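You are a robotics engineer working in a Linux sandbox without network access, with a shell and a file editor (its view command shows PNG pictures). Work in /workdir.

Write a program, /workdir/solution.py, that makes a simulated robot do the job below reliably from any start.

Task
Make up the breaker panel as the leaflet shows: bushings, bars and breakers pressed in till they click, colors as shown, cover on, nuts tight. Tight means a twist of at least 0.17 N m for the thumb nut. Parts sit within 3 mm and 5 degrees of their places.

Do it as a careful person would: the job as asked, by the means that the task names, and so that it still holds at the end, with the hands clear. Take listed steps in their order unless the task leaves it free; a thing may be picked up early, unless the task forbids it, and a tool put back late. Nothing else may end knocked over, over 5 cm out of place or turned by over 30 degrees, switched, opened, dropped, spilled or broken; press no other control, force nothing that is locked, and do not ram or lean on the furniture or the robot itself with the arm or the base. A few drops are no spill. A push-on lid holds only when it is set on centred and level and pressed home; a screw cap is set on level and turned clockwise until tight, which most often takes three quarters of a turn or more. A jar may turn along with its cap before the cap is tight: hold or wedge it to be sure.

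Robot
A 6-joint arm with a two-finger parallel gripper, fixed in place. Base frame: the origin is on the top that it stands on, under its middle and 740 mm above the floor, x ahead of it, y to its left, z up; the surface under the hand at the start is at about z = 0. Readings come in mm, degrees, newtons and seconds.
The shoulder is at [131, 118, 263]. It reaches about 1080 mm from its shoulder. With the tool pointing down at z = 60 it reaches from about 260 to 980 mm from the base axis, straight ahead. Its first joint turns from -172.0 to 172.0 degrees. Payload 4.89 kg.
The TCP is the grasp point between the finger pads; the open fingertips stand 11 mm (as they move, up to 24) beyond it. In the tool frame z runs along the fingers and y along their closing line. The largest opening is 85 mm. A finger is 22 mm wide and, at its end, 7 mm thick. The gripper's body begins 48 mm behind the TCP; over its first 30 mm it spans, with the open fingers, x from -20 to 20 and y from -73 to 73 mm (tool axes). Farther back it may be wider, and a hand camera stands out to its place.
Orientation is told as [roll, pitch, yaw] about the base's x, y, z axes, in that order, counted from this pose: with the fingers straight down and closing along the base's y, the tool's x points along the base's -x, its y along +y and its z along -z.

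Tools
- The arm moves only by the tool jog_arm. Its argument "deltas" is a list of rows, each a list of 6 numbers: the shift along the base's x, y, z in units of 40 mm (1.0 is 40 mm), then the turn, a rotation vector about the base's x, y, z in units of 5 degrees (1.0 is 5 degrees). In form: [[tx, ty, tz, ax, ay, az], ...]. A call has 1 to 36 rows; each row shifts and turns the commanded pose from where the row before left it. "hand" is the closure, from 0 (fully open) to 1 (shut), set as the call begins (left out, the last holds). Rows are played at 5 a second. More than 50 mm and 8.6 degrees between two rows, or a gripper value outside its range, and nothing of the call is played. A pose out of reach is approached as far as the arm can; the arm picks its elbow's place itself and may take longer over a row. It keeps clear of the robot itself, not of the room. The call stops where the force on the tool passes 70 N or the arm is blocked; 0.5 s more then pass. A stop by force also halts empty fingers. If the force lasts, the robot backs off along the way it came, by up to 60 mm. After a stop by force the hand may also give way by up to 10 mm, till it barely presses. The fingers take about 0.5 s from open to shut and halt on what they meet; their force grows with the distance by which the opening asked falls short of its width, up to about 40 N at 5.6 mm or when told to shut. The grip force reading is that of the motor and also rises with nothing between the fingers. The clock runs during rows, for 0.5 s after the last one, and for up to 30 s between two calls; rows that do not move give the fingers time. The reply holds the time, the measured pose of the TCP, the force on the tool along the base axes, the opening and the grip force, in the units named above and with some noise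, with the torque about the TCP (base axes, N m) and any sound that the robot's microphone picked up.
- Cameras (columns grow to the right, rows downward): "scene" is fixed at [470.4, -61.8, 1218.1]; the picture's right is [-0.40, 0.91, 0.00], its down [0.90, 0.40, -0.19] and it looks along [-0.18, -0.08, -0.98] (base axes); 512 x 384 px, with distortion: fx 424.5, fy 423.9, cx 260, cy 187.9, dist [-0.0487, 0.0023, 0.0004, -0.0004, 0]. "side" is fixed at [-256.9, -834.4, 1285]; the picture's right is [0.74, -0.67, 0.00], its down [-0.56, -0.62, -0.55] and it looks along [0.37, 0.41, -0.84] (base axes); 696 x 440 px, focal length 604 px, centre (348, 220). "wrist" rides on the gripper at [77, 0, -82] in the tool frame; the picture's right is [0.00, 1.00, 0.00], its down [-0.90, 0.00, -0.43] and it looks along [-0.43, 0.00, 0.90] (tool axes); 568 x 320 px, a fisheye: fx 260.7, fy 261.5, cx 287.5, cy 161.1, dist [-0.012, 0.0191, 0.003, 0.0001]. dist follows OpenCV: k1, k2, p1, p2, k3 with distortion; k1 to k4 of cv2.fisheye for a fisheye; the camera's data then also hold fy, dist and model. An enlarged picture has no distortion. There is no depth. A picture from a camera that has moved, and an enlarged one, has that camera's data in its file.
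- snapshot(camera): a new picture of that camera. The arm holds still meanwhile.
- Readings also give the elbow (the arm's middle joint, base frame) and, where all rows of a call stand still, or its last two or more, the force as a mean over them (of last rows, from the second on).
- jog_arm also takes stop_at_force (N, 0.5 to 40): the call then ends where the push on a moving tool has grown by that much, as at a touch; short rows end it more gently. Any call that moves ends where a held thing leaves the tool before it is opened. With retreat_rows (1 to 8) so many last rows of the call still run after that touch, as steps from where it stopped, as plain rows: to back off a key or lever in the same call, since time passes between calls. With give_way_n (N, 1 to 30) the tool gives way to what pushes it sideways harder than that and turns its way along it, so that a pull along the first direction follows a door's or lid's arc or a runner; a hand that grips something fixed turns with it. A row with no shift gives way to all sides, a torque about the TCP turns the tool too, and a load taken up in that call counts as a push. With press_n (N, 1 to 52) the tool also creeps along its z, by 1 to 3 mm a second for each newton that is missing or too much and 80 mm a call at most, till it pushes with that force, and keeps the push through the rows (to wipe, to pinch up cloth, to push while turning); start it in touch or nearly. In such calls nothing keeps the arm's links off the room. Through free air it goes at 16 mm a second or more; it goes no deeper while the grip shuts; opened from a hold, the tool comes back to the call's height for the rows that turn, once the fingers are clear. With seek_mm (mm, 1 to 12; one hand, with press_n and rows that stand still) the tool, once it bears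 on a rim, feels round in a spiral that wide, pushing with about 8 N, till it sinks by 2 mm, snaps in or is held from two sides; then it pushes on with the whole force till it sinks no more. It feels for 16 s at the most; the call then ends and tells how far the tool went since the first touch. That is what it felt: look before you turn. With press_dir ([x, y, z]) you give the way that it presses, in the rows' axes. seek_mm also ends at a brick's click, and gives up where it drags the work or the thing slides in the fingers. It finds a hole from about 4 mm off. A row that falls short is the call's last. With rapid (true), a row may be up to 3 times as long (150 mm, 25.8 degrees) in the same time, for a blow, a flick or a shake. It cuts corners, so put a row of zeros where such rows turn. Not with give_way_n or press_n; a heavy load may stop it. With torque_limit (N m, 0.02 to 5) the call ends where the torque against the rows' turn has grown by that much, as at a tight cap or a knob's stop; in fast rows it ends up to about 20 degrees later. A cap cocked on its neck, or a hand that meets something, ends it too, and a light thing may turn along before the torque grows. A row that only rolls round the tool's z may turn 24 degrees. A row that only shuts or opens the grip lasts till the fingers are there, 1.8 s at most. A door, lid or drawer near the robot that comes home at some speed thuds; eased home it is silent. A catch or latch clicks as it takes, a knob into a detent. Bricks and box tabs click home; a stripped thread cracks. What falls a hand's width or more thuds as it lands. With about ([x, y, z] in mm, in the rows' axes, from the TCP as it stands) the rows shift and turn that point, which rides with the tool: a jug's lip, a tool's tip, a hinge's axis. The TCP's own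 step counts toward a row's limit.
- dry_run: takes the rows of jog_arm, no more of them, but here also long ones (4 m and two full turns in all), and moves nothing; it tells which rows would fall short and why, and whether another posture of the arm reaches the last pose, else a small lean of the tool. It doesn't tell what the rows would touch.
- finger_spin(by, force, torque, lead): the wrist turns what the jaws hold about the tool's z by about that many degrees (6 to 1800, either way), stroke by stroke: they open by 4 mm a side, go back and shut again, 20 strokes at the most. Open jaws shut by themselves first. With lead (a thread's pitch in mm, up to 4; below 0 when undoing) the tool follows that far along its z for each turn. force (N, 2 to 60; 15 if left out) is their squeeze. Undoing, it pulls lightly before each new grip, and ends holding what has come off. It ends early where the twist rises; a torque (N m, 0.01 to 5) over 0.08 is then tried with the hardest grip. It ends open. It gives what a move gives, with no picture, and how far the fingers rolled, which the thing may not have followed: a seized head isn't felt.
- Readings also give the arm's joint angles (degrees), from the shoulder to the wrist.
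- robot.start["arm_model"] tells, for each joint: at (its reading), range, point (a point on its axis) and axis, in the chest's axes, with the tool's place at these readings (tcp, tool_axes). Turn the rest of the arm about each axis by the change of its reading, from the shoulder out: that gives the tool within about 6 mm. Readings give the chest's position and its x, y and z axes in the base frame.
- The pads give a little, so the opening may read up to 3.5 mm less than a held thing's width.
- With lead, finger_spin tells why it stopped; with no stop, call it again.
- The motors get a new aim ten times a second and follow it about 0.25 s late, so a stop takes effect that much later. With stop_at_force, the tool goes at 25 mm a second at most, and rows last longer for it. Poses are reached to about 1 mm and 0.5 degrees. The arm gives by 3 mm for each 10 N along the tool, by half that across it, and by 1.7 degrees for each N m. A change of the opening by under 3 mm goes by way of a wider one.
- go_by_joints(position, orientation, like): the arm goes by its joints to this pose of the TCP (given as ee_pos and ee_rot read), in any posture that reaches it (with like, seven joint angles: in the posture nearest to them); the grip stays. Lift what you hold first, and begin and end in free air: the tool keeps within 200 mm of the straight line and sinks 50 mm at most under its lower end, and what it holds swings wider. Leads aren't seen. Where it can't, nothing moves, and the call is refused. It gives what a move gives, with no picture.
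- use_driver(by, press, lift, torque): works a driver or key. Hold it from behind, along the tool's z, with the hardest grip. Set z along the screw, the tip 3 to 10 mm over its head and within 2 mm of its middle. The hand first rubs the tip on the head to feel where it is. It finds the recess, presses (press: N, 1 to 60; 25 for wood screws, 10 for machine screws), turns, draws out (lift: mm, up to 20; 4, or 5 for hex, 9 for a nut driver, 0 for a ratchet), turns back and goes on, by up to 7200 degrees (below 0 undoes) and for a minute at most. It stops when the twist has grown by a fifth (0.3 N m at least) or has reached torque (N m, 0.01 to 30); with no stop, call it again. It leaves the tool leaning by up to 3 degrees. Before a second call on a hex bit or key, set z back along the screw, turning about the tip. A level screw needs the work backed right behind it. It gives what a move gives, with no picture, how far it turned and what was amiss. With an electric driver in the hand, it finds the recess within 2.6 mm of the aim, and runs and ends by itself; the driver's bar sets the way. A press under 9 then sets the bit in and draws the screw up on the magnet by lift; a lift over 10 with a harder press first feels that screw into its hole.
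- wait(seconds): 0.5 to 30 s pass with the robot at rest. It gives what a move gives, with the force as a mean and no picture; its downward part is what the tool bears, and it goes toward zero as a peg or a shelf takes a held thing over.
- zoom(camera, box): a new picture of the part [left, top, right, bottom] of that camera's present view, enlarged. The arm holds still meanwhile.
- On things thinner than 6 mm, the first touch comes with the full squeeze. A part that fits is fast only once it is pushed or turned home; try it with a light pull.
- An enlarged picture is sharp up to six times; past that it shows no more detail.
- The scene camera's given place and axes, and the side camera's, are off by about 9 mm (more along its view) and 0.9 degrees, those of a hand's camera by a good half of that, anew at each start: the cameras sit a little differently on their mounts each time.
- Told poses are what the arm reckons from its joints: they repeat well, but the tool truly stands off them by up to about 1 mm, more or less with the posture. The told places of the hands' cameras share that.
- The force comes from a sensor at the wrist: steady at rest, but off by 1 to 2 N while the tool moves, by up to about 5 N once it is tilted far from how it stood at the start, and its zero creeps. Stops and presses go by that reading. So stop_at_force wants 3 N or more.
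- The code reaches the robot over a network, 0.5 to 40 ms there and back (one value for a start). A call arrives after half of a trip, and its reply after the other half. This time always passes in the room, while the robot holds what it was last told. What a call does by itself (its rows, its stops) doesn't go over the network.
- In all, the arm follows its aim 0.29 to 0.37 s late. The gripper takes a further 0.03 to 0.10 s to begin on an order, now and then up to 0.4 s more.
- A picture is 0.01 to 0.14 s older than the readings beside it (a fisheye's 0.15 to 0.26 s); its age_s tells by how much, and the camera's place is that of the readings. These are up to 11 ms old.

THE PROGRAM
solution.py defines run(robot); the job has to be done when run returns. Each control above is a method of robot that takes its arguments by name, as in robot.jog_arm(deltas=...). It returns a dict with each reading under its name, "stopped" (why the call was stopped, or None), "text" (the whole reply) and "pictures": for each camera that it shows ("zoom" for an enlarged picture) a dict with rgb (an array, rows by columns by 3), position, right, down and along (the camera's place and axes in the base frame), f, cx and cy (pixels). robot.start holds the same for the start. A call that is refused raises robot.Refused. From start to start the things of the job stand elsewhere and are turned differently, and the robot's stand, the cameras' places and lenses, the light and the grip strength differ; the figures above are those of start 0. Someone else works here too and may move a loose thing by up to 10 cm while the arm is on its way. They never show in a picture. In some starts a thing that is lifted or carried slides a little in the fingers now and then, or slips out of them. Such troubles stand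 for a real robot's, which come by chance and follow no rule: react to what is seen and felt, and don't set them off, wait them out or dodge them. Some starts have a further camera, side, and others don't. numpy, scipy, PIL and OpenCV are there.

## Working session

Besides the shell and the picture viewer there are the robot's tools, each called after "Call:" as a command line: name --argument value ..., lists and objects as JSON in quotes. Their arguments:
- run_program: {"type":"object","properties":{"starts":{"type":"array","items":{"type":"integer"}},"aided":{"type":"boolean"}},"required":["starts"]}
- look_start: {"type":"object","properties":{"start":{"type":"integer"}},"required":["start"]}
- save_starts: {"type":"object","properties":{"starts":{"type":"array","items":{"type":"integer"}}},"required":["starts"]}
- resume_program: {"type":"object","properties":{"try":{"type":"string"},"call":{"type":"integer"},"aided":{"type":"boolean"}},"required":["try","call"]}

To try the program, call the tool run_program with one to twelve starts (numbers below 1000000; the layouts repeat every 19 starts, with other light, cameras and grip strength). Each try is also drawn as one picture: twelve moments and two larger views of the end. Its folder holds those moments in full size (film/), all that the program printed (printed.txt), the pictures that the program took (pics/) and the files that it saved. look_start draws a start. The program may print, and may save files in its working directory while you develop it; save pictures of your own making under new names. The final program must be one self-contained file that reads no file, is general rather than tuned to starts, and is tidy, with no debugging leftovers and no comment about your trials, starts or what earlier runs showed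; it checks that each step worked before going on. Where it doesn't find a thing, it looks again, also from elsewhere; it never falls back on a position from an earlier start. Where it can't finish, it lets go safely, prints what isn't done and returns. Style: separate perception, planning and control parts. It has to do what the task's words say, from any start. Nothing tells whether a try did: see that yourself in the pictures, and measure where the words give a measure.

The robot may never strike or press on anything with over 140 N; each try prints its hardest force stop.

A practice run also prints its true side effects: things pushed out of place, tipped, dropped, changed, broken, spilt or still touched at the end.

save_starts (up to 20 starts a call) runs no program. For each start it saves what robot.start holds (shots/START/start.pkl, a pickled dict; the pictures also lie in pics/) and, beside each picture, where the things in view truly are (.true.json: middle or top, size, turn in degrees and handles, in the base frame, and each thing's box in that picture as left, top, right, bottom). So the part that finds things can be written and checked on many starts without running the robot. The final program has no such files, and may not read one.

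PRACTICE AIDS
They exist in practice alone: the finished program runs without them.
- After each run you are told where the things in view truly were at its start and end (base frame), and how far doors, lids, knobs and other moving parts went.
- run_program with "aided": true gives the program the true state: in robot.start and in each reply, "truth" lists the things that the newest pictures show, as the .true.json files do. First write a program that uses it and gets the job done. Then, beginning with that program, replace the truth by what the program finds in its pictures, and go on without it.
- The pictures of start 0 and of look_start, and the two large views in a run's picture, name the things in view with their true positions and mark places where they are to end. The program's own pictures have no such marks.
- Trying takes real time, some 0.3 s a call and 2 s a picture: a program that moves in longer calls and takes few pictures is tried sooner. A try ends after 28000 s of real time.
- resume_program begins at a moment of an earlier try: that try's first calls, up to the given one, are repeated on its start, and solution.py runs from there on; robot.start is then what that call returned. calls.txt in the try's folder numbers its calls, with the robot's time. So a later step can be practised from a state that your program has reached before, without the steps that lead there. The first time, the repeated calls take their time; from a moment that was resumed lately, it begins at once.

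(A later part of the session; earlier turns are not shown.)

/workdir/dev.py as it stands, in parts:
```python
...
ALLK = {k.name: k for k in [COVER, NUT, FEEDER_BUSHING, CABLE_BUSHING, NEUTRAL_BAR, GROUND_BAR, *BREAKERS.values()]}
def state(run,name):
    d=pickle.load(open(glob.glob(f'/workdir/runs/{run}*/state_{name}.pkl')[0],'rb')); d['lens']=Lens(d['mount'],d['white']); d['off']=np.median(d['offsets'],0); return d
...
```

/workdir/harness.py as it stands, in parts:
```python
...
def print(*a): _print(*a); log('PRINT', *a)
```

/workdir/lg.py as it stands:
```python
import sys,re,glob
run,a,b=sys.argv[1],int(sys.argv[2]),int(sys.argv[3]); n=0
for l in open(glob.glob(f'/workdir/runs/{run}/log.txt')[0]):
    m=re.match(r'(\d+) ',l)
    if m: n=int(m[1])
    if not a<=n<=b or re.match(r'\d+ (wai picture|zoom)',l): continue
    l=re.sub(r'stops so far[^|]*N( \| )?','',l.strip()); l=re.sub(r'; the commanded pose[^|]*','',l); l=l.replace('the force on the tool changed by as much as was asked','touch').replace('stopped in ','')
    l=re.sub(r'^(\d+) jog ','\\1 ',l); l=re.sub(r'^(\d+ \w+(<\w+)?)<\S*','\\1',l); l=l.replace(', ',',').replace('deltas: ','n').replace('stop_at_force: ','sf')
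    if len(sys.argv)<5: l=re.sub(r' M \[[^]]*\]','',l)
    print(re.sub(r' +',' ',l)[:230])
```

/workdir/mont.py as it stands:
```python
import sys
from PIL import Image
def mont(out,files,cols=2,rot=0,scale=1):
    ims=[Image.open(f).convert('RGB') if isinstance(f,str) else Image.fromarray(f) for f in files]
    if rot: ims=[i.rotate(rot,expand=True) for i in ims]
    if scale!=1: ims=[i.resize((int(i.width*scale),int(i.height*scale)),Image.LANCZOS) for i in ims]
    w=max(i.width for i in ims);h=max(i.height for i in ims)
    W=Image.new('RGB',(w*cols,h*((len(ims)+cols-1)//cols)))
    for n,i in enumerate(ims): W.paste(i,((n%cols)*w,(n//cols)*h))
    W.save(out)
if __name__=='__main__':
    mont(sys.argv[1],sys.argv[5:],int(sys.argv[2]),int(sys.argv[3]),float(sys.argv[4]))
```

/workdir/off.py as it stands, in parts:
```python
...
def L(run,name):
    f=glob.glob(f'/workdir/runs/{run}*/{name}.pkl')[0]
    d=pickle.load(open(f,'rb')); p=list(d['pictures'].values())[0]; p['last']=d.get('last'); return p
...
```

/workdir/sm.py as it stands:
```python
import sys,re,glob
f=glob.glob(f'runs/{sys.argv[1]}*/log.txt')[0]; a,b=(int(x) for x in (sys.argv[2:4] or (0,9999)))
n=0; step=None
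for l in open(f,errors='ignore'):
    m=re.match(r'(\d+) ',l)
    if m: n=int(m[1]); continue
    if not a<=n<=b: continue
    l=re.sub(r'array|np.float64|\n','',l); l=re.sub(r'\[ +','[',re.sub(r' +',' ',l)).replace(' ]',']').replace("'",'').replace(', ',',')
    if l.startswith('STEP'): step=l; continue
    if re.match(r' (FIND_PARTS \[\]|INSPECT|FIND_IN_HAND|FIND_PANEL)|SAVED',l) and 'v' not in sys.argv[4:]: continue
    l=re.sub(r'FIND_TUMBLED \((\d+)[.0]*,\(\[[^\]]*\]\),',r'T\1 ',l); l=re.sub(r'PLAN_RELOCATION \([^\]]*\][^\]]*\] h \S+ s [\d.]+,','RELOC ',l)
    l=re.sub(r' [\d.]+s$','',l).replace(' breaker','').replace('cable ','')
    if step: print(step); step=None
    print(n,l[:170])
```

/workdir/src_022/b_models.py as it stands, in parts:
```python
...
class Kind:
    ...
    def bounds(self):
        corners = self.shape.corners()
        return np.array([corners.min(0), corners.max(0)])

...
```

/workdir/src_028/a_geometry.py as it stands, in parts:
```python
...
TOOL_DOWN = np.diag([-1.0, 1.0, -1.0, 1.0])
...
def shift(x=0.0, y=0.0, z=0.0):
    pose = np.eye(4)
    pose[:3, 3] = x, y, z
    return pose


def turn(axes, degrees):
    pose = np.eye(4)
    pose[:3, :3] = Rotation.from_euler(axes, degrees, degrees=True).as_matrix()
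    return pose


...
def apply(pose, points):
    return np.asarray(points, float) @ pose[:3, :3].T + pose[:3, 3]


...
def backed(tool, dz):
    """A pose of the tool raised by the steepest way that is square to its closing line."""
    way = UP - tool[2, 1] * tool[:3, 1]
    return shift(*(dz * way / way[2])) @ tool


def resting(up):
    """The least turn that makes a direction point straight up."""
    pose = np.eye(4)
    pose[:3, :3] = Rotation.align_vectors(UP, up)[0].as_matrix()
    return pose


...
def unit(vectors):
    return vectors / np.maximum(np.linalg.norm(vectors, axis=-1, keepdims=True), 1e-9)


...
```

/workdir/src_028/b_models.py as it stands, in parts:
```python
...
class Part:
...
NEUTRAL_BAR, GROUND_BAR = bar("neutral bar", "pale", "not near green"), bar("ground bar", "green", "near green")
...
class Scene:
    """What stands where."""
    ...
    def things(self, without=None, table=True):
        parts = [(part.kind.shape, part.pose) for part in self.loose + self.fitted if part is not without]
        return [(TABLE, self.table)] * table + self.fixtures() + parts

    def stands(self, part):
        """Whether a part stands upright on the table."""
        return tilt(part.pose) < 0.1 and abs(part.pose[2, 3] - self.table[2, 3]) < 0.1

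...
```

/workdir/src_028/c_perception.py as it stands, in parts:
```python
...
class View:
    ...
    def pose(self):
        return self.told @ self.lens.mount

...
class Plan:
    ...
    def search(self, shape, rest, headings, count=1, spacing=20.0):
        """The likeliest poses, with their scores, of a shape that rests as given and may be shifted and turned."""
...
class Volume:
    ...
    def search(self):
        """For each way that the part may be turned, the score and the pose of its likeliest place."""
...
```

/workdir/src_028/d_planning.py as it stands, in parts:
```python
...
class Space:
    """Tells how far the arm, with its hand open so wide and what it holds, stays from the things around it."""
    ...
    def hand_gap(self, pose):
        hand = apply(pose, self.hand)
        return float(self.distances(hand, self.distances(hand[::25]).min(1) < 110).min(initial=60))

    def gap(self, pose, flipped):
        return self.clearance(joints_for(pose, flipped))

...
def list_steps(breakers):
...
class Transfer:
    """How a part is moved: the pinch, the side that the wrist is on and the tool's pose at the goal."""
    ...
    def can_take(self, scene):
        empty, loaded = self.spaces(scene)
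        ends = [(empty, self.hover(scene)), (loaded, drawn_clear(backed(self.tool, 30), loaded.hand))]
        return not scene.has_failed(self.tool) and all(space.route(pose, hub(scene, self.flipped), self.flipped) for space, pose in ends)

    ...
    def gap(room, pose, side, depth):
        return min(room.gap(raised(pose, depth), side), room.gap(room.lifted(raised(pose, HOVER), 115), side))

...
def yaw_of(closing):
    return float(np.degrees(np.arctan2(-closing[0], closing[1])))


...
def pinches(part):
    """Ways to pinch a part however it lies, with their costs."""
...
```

```bash
cd /workdir && for s in 44 46 49; do echo == $s; python sm.py 028_start$s 140 2000 | grep -v "^STEP" | uniq -f1 | tail -32; done
```

```text
== 44
231  RELOC None)
231  PLAN_DRAG ([136.76 -267.62 40.07] [0. -20. 76.9],([-34.47,-28.93,0.]))
253  T150 neutral bar [136. -268.6 7.] up [-0.9 -0. -0.44] h -2 s 0.61)
262  T36 neutral bar [132.6 -268.5 7.5] up [1. 0. 0.06] h -5 s 0.64)
262  RELOC None)
262  PLAN_DRAG ([130.46 -276.54 38.54] [0. -20. 75.1],([-34.47,-28.93,0.]))
284  T150 neutral bar [138.9 -268.9 7.2] up [0.06 -0.01 -1.] h -2 s 0.58)
293  T36 neutral bar [133.2 -268.6 7.7] up [1. -0.01 0.01] h 56 s 0.61)
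293  RELOC None)
293  PLAN_DRAG ([131.07 -276.6 38.96] [0. 20. -104.8],([-34.47,-28.93,0.]))
309 PRINT searching: no station to look from
500 PRINT searching: the arm was stopped: stopped in row 2: the force on the tool passed its limit at 70 N (the readings are from after the stop); the commanded pose is now t
511 PRINT searching: no station to look from
646 PRINT searching: the arm was stopped: stopped in row 9: the force on the tool passed its limit at 70 N (the readings are from after the stop); the commanded pose is now t
658  T150 neutral bar [454.6 -732.8 -10.8] up [0.14 -0.02 -0.99] h -90 s 0.33)
658 PRINT searching: no station to look from
670  T150 neutral bar [644.4 -475.5 0.2] up [-0.33 -0. -0.94] h -91 s 0.37)
680  T36 neutral bar [641.3 -474.6 -0.8] up [-0.69 -0. -0.72] h -91 s 0.31)
693  T150 neutral bar [211.1 333.1 11.7] up [-0.9 0.08 0.43] h -174 s 0.54)
702  T36 neutral bar [201. 327.8 22.3] up [0.21 0. 0.98] h 174 s 0.56)
702  RELOC ((15.999999999999975),False,[204.63 327.41 39.1] [12.1 0. 84.3],[499.94 199.97 28.31] [0. -0.2 24.4],([0.,0.,1.])))
707 PRINT neutral bar in its seat: the fingers missed the neutral bar
722  T150 neutral bar [230.3 332. -3.6] up [1. -0.01 0.01] h 42 s 0.66)
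731  T36 neutral bar [229.9 331.9 -4.3] up [1. 0. 0.06] h -7 s 0.58)
731  T150 cover [275.4 227.1 11.6] up [-0.01 -0. 1.] h -6 s 0.57)
740  T36 cover [275.9 227.1 11.2] up [-0.01 -0. 1.] h -6 s 0.64)
740  RELOC None)
740  PLAN_DRAG None
740  RELOC None)
740  PLAN_DRAG None
740 PRINT stopped: the neutral bar cant be got hold of
741 PRINT Not done: neutral bar in its seat; ground bar in its seat; main in slot 1; red in slot 3; yellow in slot 5; blue in slot 6; white in slot 7; yellow in slot 8; green
== 46
167 INDUCED
169 PRINT neutral bar in its seat: (dropped)
173 PRINT searching: go_by_joints was refused: it found no way there; nothing moved
187  T150 neutral bar [241.6 -224.6 32.8] up [-0.26 -0. -0.97] h 179 s 0.65)
196  T36 neutral bar [242.6 -224.7 33.] up [0.33 -0. -0.94] h -1 s 0.72)
196  RELOC None)
196  PLAN_DRAG None
196  RELOC None)
196  PLAN_DRAG None
196 PRINT stopped: the neutral bar cant be got hold of
197 PRINT Not done: neutral bar in its seat; ground bar in its seat; main in slot 1; red in slot 3; yellow in slot 5; blue in slot 6; white in slot 7; yellow in slot 8; green
== 49
201 INDUCED
203 PRINT neutral bar in its seat: (dropped)
219  T150 neutral bar [236.8 -172.4 39.] up [0.95 -0. 0.3] h -176 s 0.68)
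228  T36 neutral bar [235.2 -172.7 36.2] up [1. -0.01 0.04] h -163 s 0.80)
228  RELOC ((22.00000000000002),False,[243. -204.28 60.27] [12.7 0. 93.3],[448.06 233.19 34.23] [-0. 0.6 31.1],([1.,-0.,0.])))
237 PRINT neutral bar in its seat: the fingers missed the neutral bar
253  T150 neutral bar [238.5 -172.1 36.1] up [-0.96 0. -0.28] h -178 s 0.68)
262  T36 neutral bar [238.5 -172.3 35.1] up [0.95 -0.01 -0.3] h 1 s 0.55)
274  T150 neutral bar [238.3 -172.1 35.6] up [-0.96 0.01 -0.28] h -179 s 0.64)
283  T36 neutral bar [238.9 -172.4 33.2] up [-0.99 0.01 -0.17] h -180 s 0.50)
295  T150 neutral bar [238.4 -172.1 36.3] up [-0.95 0. -0.3] h -178 s 0.70)
304  T36 neutral bar [239.7 -171.9 39.5] up [0.99 0.13 -0.06] h 68 s 0.53)
304  FIND_PARTS [yellow [297.5 -416.8 38.2] up [0. 0. 1.] h 2 s 0.95]
304  T150 yellow [297.7 -417.3 36.8] up [0. -0. 1.] h 2 s 0.80)
304  RELOC None)
304  PLAN_DRAG ([244.43 -178.08 68.95] [0. 20. -44.],([-22.5 ,38.97,0.]))
322  T150 neutral bar [228.4 -138.3 33.2] up [-0.96 -0.11 -0.26] h -147 s 0.70)
331  T36 neutral bar [228.1 -139. 33.2] up [0.94 0.08 -0.33] h 24 s 0.67)
331  RELOC None)
331  PLAN_DRAG ([228.06 -139. 72.97] [0. 0. -9.6],([-7.81,-44.32,0.]))
353  T150 neutral bar [213.8 -170.6 36.6] up [0.97 0.01 0.24] h 5 s 0.64)
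362  T36 neutral bar [223.9 -169.6 36.1] up [-1. 0. 0.04] h 12 s 0.71)
362  RELOC None)
362  PLAN_DRAG ([231.83 -171.83 67.09] [0. 20. -16.],([-7.81,-44.32,0.]))
380  T150 neutral bar [215.6 -207.1 41.6] up [-0.99 -0.11 0.01] h -81 s 0.47)
389  T36 neutral bar [215.8 -207.3 36.6] up [-0.99 0.1 -0.02] h 103 s 0.59)
389  RELOC None)
389  PLAN_DRAG None
389  RELOC None)
389  PLAN_DRAG None
389 PRINT stopped: the neutral bar cant be got hold of
390 PRINT Not done: neutral bar in its seat; ground bar in its seat; main in slot 1; red in slot 3; yellow in slot 5; blue in slot 6; white in slot 7; yellow in slot 8; green
```

```bash
cd /workdir && cat > pv.py <<'E'
import sys,glob,cv2,numpy as np
from off import L
from mont import mont
ims=[]
for a in sys.argv[2:]:
    r,n=a.split(':'); p=L(r if '_' in r else '028_start'+r,f'z{int(n):04d}'); im=cv2.resize(p['rgb'],(420,420),interpolation=cv2.INTER_AREA).copy(); cv2.putText(im,a,(3,14),0,.5,(255,255,0),1); ims.append(im)
mont('o.png',ims,int(sys.argv[1]))
E
python pv.py 3 46:190 46:193 46:196 49:222 49:228 49:389 44:256 44:259 44:262; python sm.py 028_start44 140 232
```

```text
STEP 5 neutral bar in its seat
162 PRINT neutral bar in its seat: the fingers missed the neutral bar
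178  FIND_PARTS [neutral bar [86.9 -338.4 11.1] up [0. 0. 1.] h 170 s 0.64]
178  T150 neutral bar [85.1 -337.2 14.6] up [0.13 0.01 0.99] h 169 s 0.63)
187  T36 neutral bar [86.9 -337.6 10.] up [0.02 0. 1.] h 170 s 0.76)
206 PRINT neutral bar in its seat: the neutral bar slipped out of the fingers
222  T150 neutral bar [137.4 -259.5 11.2] up [-0.93 -0. 0.37] h 177 s 0.67)
231  T36 neutral bar [138.6 -259.6 8.4] up [-0.98 -0.01 0.2] h 175 s 0.62)
231  RELOC None)
231  PLAN_DRAG ([136.76 -267.62 40.07] [0. -20. 76.9],([-34.47,-28.93,0.]))
```

View /workdir/o.png

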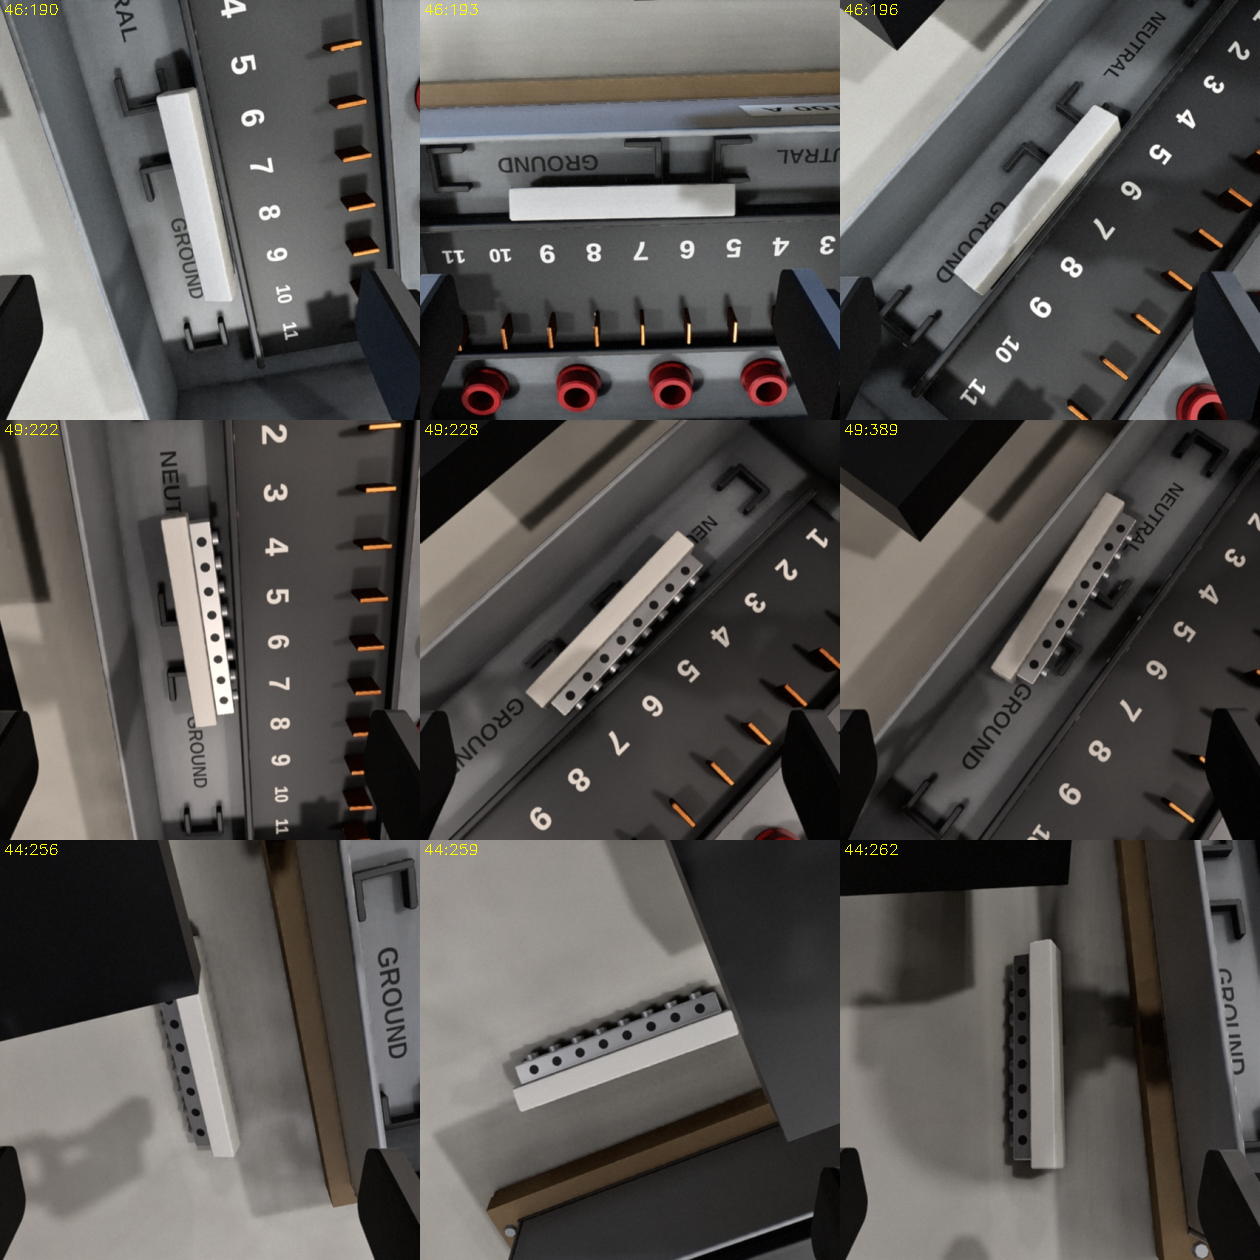

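```bash
cd /workdir && cat > st.py <<'E'
from dev import *
import re
def load(run,name=None):
    if '_' not in run: run='028_start'+run
    name=name or 'a%d'%max(int(re.search(r'state_a(\d+)',f)[1]) for f in glob.glob(f'/workdir/runs/{run}/state_a*.pkl'))
    d=state(run+'/../'+run,name); sc=Scene(); sc.panel,sc.leaflet,sc.ground=d['panel'],d['leaflet'],d['ground']
    sc.loose=[Part(ALLK[n],p,s) for n,p,s in d['loose']]; sc.fitted=[Part(ALLK[n],p,s) for n,p,s in d['fitted']]
    steps=list_steps([ALLK[n] for n in d['order']])
    for s,x in zip(steps,d['done']): s.done=x
    d['run']=run
    return sc,[s for s in steps if not s.done],d
def mk(kind,middle,up,long):
    """bar-like pose from its middle, the part's direction that is up and the heading of its y axis"""
    R=resting(unit(np.array(up,float))); R=turn('z',long-yaw_of(R[:3,1]))@R
    return Part(kind,shift(*(np.array(middle)-apply(R,kind.bounds.mean(0))))@R)
E
cat > t15.py <<'E'
from st import *
for run,part in (('46',None),('49',None),('44',mk(NEUTRAL_BAR,[132.6,-268.5,7.5],[1,0,.06],-5))):
    sc,steps,d=load(run,'a8' if run=='44' else None)
    if part: sc.loose.append(part)
    part=[p for p in sc.loose if not sc.stands(p)][-1]; print(run,part.middle,part.pose[2,:3])
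    sp=functools.lru_cache()(lambda o:Space(sc.things(),o)); rows=[]
    for c,p in pinches(part):
        T=part.pose@p.grasp; s=sp(round(p.opening)); g=min(s.hand_gap(backed(T,dz)) for dz in (0,12,25,40))
        rows.append((g,p,T))
    rows.sort(key=lambda r:-r[0]); ok=[r for r in rows if r[0]>1.5]; print(len(rows),len(ok),np.array([r[0] for r in rows[:5]]))
    arm=[(r,f) for r in ok for f in (False,True) if sp(round(r[1].opening)).gap(r[2],f)>0]; print('arm ok',len(arm))
    print('take',[(round(r[0],1),f,(r[2]@TOOL_DOWN)[:3,2].round(2).tolist(),Transfer(part,r[1],f).can_take(sc)) for r,f in arm[:8]])
E
python t15.py; python lg.py 028_start44 231 240 x | cut -c1-200
```

```text
46 [ 242.61 -224.68   32.97] [ 0.33 -0.   -0.94]
2956 58 [4.73 4.73 4.52 4.52 4.32]
arm ok 102
take [(4.7, True, [0.18, -0.0, 0.98], True), (4.7, True, [0.18, -0.0, 0.98], True), (4.5, False, [0.18, -0.0, 0.98], True), (4.5, True, [0.18, -0.0, 0.98], True), (4.5, False, [0.18, -0.0, 0.98], True), (4.5, True, [0.18, -0.0, 0.98], True), (4.3, False, [0.18, -0.0, 0.98], True), (4.3, True, [0.18, -0.0, 0.98], True)]
49 [ 215.84 -207.3    36.64] [-0.99  0.1  -0.02]
1360 0 [0.62 0.45 0.45 0.06 0.  ]
arm ok 0
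take []
44 [ 132.6 -268.5    7.5] [1.   0.   0.06]
1380 24 [4.02 4.02 4.02 3.96 3.24]
arm ok 4
take [(2.6, True, [-0.21, -0.16, 0.96], False), (2.6, True, [-0.21, -0.16, 0.96], False), (2.6, True, [-0.21, -0.16, 0.96], False), (2.6, True, [-0.21, -0.16, 0.96], False)]
FIND_TUMBLED (36,array([ 137.,-259., 1.]),'neutral bar [ 138.6 -259.6 8.4] up [-0.98 -0.01 0.2 ] h 175 s 0.62') 15.3s
PLAN_RELOCATION ('neutral bar [ 138.6 -259.6 8.4] up [-0.98 -0.01 0.2 ] h 175 s 0.62',None) 1.8s
PLAN_DRAG ('[ 136.76 -267.62 40.07] [ 0. -20. 76.9]',array([-34.47,-28.93, 0. ])) 0.1s
232 travel {n8} t492 [339.3,-189.8,250.7] [0.0,0.3,-59.3] F [-0.4,0.1,0.0] M [-0.02,-0.06,0.0] w 85.0
233 go_ flip<travel<drag<relocate<advance {} t497 [338.8,-190.1,250.6] [-0.1,-0.1,120.9] F [0.1,0.3,-0.4] M [-0.04,0.02,-0.01] w 85.0
234 travel {n9,hand: 1.0} t499 [137.9,-267.8,129.6] [0.3,-20.0,76.8] F [0.6,0.9,-0.1] M [-0.09,0.07,0.08] w 0.0
235 touch<drag {n30,sf4} t505 [137.5,-268.0,42.3] [0.3,-20.0,76.8] F [-0.2,0.1,1.3] M [-0.1,0.01,0.04] w 0.0 row 25: touch
236 drag<relocate {n17,press_n: 6,give_way_n: 12} t509 [103.1,-296.3,26.2] [-0.3,-20.0,77.1] F [2.8,3.4,6.4] M [-0.13,-0.04,0.03] w 0.0
237 ease<let_go {n1} t510 [102.3,-297.2,26.5] [-0.3,-20.0,77.1] F [0.6,1.4,0.7] M [-0.16,0.07,0.05] w 0.0
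238 set_opening<let_go {n2,hand: 1.0} t511 [102.3,-297.2,26.5] [-0.3,-20.0,77.1] F [0.61,1.23,0.46] M [-0.1,0.09,0.05] w 0.0
239 touch<let_go {n28,sf12} t517 [102.6,-297.3,131.5] [-0.3,-20.0,77.1] F [0.5,0.7,0.0] M [-0.07,0.09,0.03] w 0.0
SAVED a9 at call 239 real 710
240 travel {n9} t519 [338.5,-189.6,250.1] [0.1,0.2,120.4] F [-0.3,-0.1,-0.3] M [0.0,-0.03,0.01] w 0.0
```

```bash
cd /workdir && python lg.py 028_start49 228 238 x | cut -c1-200;  python lg.py 028_start49 304 310 x | cut -c1-200 | tail -7; python lg.py 028_start46 168 176 x | cut -c1-200; python lg.py 028_start44 496 503 x | cut -c1-250;  python lg.py 028_start44 643 648 x | cut -c1-250; python lg.py 028_start44 296 311 x | cut -c1-200
```

```text
FIND_TUMBLED (36,array([ 237.,-172., 1.]),'neutral bar [ 235.2 -172.7 36.2] up [ 1. -0.01 0.04] h -163 s 0.80') 19.3s
PLAN_RELOCATION ('neutral bar [ 235.2 -172.7 36.2] up [ 1. -0.01 0.04] h -163 s 0.80',(np.float64(22.00000000000002),False,'[ 243. -204.28 60.27] [12.7 0. 93.3]','[448.06 233.19 34.23] [-0. 0.6 31.1]'
229 travel {n22,hand: 0.53} t496 [252.1,-204.6,150.3] [12.9,-0.3,93.5] F [0.4,-0.5,1.0] M [0.1,0.02,0.01] w 40.9
230 move {n2} t497 [251.6,-203.7,150.4] [12.7,0.2,93.5] F [0.3,-0.7,0.7] M [0.1,0.02,0.0] w 40.9
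231 touch {n14,sf7} t501 [251.6,-205.2,100.1] [12.7,0.2,92.9] F [0.3,-0.4,1.1] M [0.05,0.02,0.01] w 40.9
232 touch {n12,sf7} t504 [242.3,-205.7,60.5] [12.3,-0.1,93.4] F [0.2,-0.6,1.2] M [0.1,-0.01,-0.01] w 40.9
233 settle<lower {n1} t505 [241.9,-204.8,60.4] [12.7,0.1,93.5] F [0.0,-0.3,1.2] M [0.05,-0.05,0.01] w 40.9
234 settle<lower {n1} t506 [243.1,-204.7,60.3] [12.9,-0.3,93.1] F [0.1,-0.1,1.0] M [0.02,-0.02,0.02] w 40.9
235 settle<lower {n1} t506 [242.9,-204.8,60.3] [12.9,-0.2,93.1] F [0.3,0.1,1.2] M [0.0,0.01,0.02] w 40.9
236 settle<lower {n1} t507 [241.7,-205.1,60.3] [12.2,0.1,93.1] F [0.0,0.4,0.9] M [-0.06,-0.04,0.03] w 40.9
237 set_opening<grasp {n2,hand: 1.0} t509 [241.2,-206.1,63.8] [12.9,0.0,93.0] F [-1.04,0.77,11.63] M [-0.04,0.23,-0.24] w 12.3
PRINT neutral bar in its seat: the fingers missed the neutral bar
238 ease<let_go {n1} t510 [241.1,-205.8,64.3] [12.8,0.0,93.2] F [-3.1,-1.2,0.7] M [-0.06,0.17,-0.08] w 12.3
305 travel {n5,hand: 1.0} t708 [244.0,-179.1,158.5] [0.1,20.0,-44.1] F [0.2,0.0,1.1] M [-0.02,-0.03,0.03] w 0.0
306 touch<drag {n30,sf4} t714 [244.3,-179.4,68.1] [0.1,20.1,-44.1] F [-0.2,-0.1,1.5] M [-0.05,-0.1,0.03] w 0.0 row 25: touch
307 drag<relocate {n17,press_n: 6,give_way_n: 12} t718 [223.1,-141.9,69.5] [0.1,19.7,-44.1] F [3.9,-2.4,8.3] M [-0.08,-0.2,0.05] w 0.0
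308 ease<let_go {n1} t719 [221.3,-140.3,70.5] [0.1,19.7,-44.1] F [0.3,-0.3,1.4] M [0.0,-0.04,0.03] w 0.0
309 set_opening<let_go {n2,hand: 1.0} t720 [221.5,-140.5,70.5] [0.1,19.7,-44.1] F [0.12,0.09,1.4] M [-0.04,-0.06,0.03] w 0.0
310 touch<let_go {n17,sf12} t724 [221.2,-140.4,131.3] [0.1,19.7,-44.1] F [0.1,0.0,0.8] M [-0.01,-0.04,0.02] w 0.0
SAVED a10 at call 310 real 1037
168 travel<carry {n2,hand: 0.83} t333 [224.9,-163.3,145.5] [0.0,0.1,91.7] F [0.2,-0.3,-0.9] M [0.03,0.02,-0.01] w 15.1
169 set_opening<travel {n2,hand: 1.0} t334 [224.9,-163.3,145.5] [0.0,0.0,91.7] F [-0.05,-0.09,-0.34] M [0.01,0.05,-0.02] w 0.0
PRINT neutral bar in its seat: (dropped)
170 set_opening<let_go {n2,hand: 0.93} t335 [224.9,-163.3,145.4] [0.0,0.0,91.7] F [0.21,-0.02,-0.23] M [0.04,0.04,-0.01] w 6.0
171 touch<let_go {n7,sf12} t337 [224.7,-163.3,165.3] [0.0,0.0,91.7] F [-0.1,0.3,0.1] M [-0.05,-0.01,-0.01] w 6.0
SAVED a7 at call 171 real 460
172 travel {n7} t339 [339.2,-189.5,250.6] [-0.1,-0.2,120.6] F [0.2,0.0,0.3] M [0.0,0.04,0.0] w 6.0
173 go_by_joints REFUSED it found no way there; nothing moved
PRINT searching: go_by_joints was refused: it found no way there; nothing moved
174 travel {n2} t340 [338.8,-190.6,251.6] [-0.1,-0.1,120.6] F [0.0,0.4,0.7] M [-0.05,0.0,0.02] w 6.0
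175 go_ flip<travel<look<views_of<search_around {} t346 [339.2,-190.1,251.2] [0.3,0.1,-59.5] F [-0.8,0.5,-0.4] M [-0.05,-0.07,-0.01] w 6.0
176 travel {n8,hand: 0.01} t348 [314.0,-114.4,264.6] [0.0,22.1,-24.1] F [-0.6,-0.7,1.5] M [0.07,-0.16,-0.04] w 84.7
496 travel {n33,hand: 0.01} t903 [96.6,-306.4,54.1] [-0.1,20.1,-104.7] F [0.4,0.4,0.7] M [-0.06,0.07,0.04] w 85.0 out of reach,approached as far as the arm can: row 1 (row 1: the arm would meet the robot's body; short by 14.0 mm a
497 travel {n27,hand: 0.01} t904 [96.5,-306.4,54.1] [-0.1,20.1,-104.7] F [0.1,0.8,0.6] M [-0.1,0.03,0.03] w 85.0 out of reach,approached as far as the arm can: row 1 (row 1: the arm would meet the robot's body; short by 14.0 mm an
498 travel {n30,hand: 0.01} t905 [96.5,-306.4,54.1] [-0.1,20.1,-104.7] F [0.4,0.7,0.8] M [-0.12,0.06,0.03] w 85.0 out of reach,approached as far as the arm can: row 1 (row 1: the arm would meet the robot's body; short by 14.0 mm a
499 travel {n36,hand: 0.01} t906 [96.6,-306.4,54.1] [-0.1,20.1,-104.7] F [0.7,0.6,0.4] M [-0.09,0.1,0.06] w 85.0 out of reach,approached as far as the arm can: row 1 (row 1: the arm would meet the robot's body; short by 20.0 mm an
500 travel {n2,hand: 0.01} t908 [98.3,-307.0,27.5] [0.5,20.3,-104.5] F [0.1,0.8,0.2] M [-0.11,0.02,0.02] w 85.0 row 2: the force on the tool passed its limit at 70 N (the readings are from after the stop)
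PRINT searching: the arm was stopped: row 2: the force on the tool passed its limit at 70 N (the readings are from after the stop)
501 travel {n35,hand: 0.01} t909 [98.5,-306.8,71.3] [0.5,20.2,-104.5] F [0.3,1.0,0.3] M [-0.13,0.05,0.02] w 85.0 out of reach,approached as far as the arm can: row 2 (row 2: the arm would meet the robot's body; short by 18.0 mm an
502 travel {n35,hand: 0.01} t910 [98.5,-306.9,71.1] [0.5,20.3,-104.5] F [0.2,0.8,0.6] M [-0.11,0.05,0.01] w 85.0 out of reach,approached as far as the arm can: row 1 (row 1: the arm would meet the robot's body; short by 38.0 mm an
503 travel {n32,hand: 0.01} t910 [98.5,-306.9,71.1] [0.5,20.3,-104.5] F [0.1,1.0,0.3] M [-0.14,0.03,0.0] w 85.0 out of reach,approached as far as the arm can: row 1 (row 1: the arm would meet the robot's body; short by 38.0 mm and
643 travel {n27,hand: 0.01} t1037 [98.5,-306.9,71.1] [0.5,20.3,-104.5] F [0.5,0.7,0.2] M [-0.1,0.08,0.04] w 85.0 out of reach,approached as far as the arm can: row 1 (row 1: the arm would meet the robot's body; short by 22.0 mm an
644 travel {n21,hand: 0.01} t1038 [98.5,-306.9,71.1] [0.5,20.3,-104.5] F [0.3,0.9,0.3] M [-0.13,0.05,0.03] w 85.0 out of reach,approached as far as the arm can: row 1 (row 1: the arm would meet the robot's body; short by 16.0 mm a
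645 travel {n36,hand: 0.01} t1041 [98.5,-306.9,71.1] [0.5,20.3,-104.5] F [0.4,0.7,0.4] M [-0.11,0.06,0.03] w 85.0 out of reach,approached as far as the arm can: row 1 (row 1: the arm would meet the robot's body; short by 20.0 mm a
646 travel {n10,hand: 0.01} t1043 [200.4,-245.3,45.9] [-3.1,14.8,-75.8] F [-0.7,0.9,4.1] M [-0.05,-0.17,0.07] w 85.3 row 9: the force on the tool passed its limit at 70 N (the readings are from after the stop)
PRINT searching: the arm was stopped: row 9: the force on the tool passed its limit at 70 N (the readings are from after the stop)
647 travel {n19,hand: 0.01} t1048 [443.4,-722.0,264.1] [-0.5,10.6,-62.2] F [0.2,0.4,0.4] M [-0.07,0.02,0.02] w 85.0 
296 drag<relocate {n17,press_n: 6,give_way_n: 12} t715 [97.3,-305.7,26.2] [0.0,20.3,-104.7] F [2.7,4.0,8.7] M [-0.05,0.05,0.06] w 0.0
297 ease<let_go {n1} t716 [96.3,-306.4,27.3] [-0.1,20.1,-104.7] F [0.5,0.8,0.2] M [-0.09,0.06,0.04] w 0.0
298 set_opening<let_go {n2,hand: 1.0} t717 [96.3,-306.4,27.4] [-0.1,20.1,-104.7] F [0.57,0.72,0.29] M [-0.06,0.09,0.05] w 0.0
299 touch<let_go {n28,sf12} t719 [96.5,-306.4,54.2] [-0.1,20.1,-104.7] F [0.5,0.6,0.0] M [-0.08,0.06,0.04] w 0.0 out of reach,approached as far as the arm can: row 9 (row 9: the arm would meet the rob
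SAVED a11 at call 299 real 1017
300 travel {n10,hand: 0.01} t721 [96.5,-306.4,54.1] [-0.1,20.1,-104.7] F [0.5,0.8,0.0] M [-0.09,0.06,0.02] w 85.0 out of reach,approached as far as the arm can: row 1 (row 1: the arm would meet the ro
301 travel {n13,hand: 0.01} t722 [96.5,-306.4,54.1] [-0.1,20.1,-104.7] F [0.4,0.7,0.2] M [-0.09,0.07,0.04] w 85.0 out of reach,approached as far as the arm can: row 1 (row 1: the arm would meet the ro
302 travel {n10,hand: 0.01} t722 [96.5,-306.4,54.1] [-0.1,20.1,-104.7] F [0.6,0.8,0.0] M [-0.09,0.09,0.04] w 85.0 out of reach,approached as far as the arm can: row 1 (row 1: the arm would meet the ro
303 travel {n10,hand: 0.01} t723 [96.5,-306.4,54.1] [-0.1,20.1,-104.7] F [0.5,0.8,0.2] M [-0.12,0.07,0.04] w 85.0 out of reach,approached as far as the arm can: row 1 (row 1: the arm would meet the ro
304 travel {n11,hand: 0.01} t724 [96.5,-306.4,54.1] [-0.1,20.1,-104.7] F [0.7,0.8,0.2] M [-0.1,0.1,0.05] w 85.0 out of reach,approached as far as the arm can: row 1 (row 1: the arm would meet the robo
305 travel {n16,hand: 0.01} t725 [96.6,-306.4,54.1] [-0.1,20.1,-104.7] F [0.5,0.8,0.1] M [-0.1,0.08,0.03] w 85.0 out of reach,approached as far as the arm can: row 1 (row 1: the arm would meet the rob
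306 travel {n13,hand: 0.01} t726 [96.5,-306.4,54.1] [-0.1,20.1,-104.7] F [0.4,0.6,0.1] M [-0.06,0.06,0.04] w 85.0 out of reach,approached as far as the arm can: row 1 (row 1: the arm would meet the ro
307 travel {n10,hand: 0.01} t727 [96.5,-306.4,54.1] [-0.1,20.1,-104.7] F [0.5,0.6,0.2] M [-0.06,0.08,0.05] w 85.0 out of reach,approached as far as the arm can: row 1 (row 1: the arm would meet the ro
308 travel {n13,hand: 0.01} t728 [96.5,-306.4,54.1] [-0.1,20.1,-104.7] F [0.3,0.7,0.1] M [-0.08,0.06,0.03] w 85.0 out of reach,approached as far as the arm can: row 1 (row 1: the arm would meet the ro
309 travel {n11,hand: 0.01} t728 [96.6,-306.4,54.1] [-0.1,20.1,-104.7] F [0.5,0.5,0.0] M [-0.05,0.08,0.04] w 85.0 out of reach,approached as far as the arm can: row 1 (row 1: the arm would meet the ro
PRINT searching: no station to look from
310 travel {n24,hand: 0.01} t730 [96.5,-306.4,54.1] [-0.1,20.1,-104.7] F [0.3,0.8,0.0] M [-0.1,0.05,0.03] w 85.0 out of reach,approached as far as the arm can: row 1 (row 1: the arm would meet the rob
311 travel {n14,hand: 0.01} t731 [96.5,-306.4,54.1] [-0.1,20.1,-104.7] F [0.3,0.5,0.3] M [-0.06,0.05,0.02] w 85.0 out of reach,approached as far as the arm can: row 1 (row 1: the arm would meet the ro
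```

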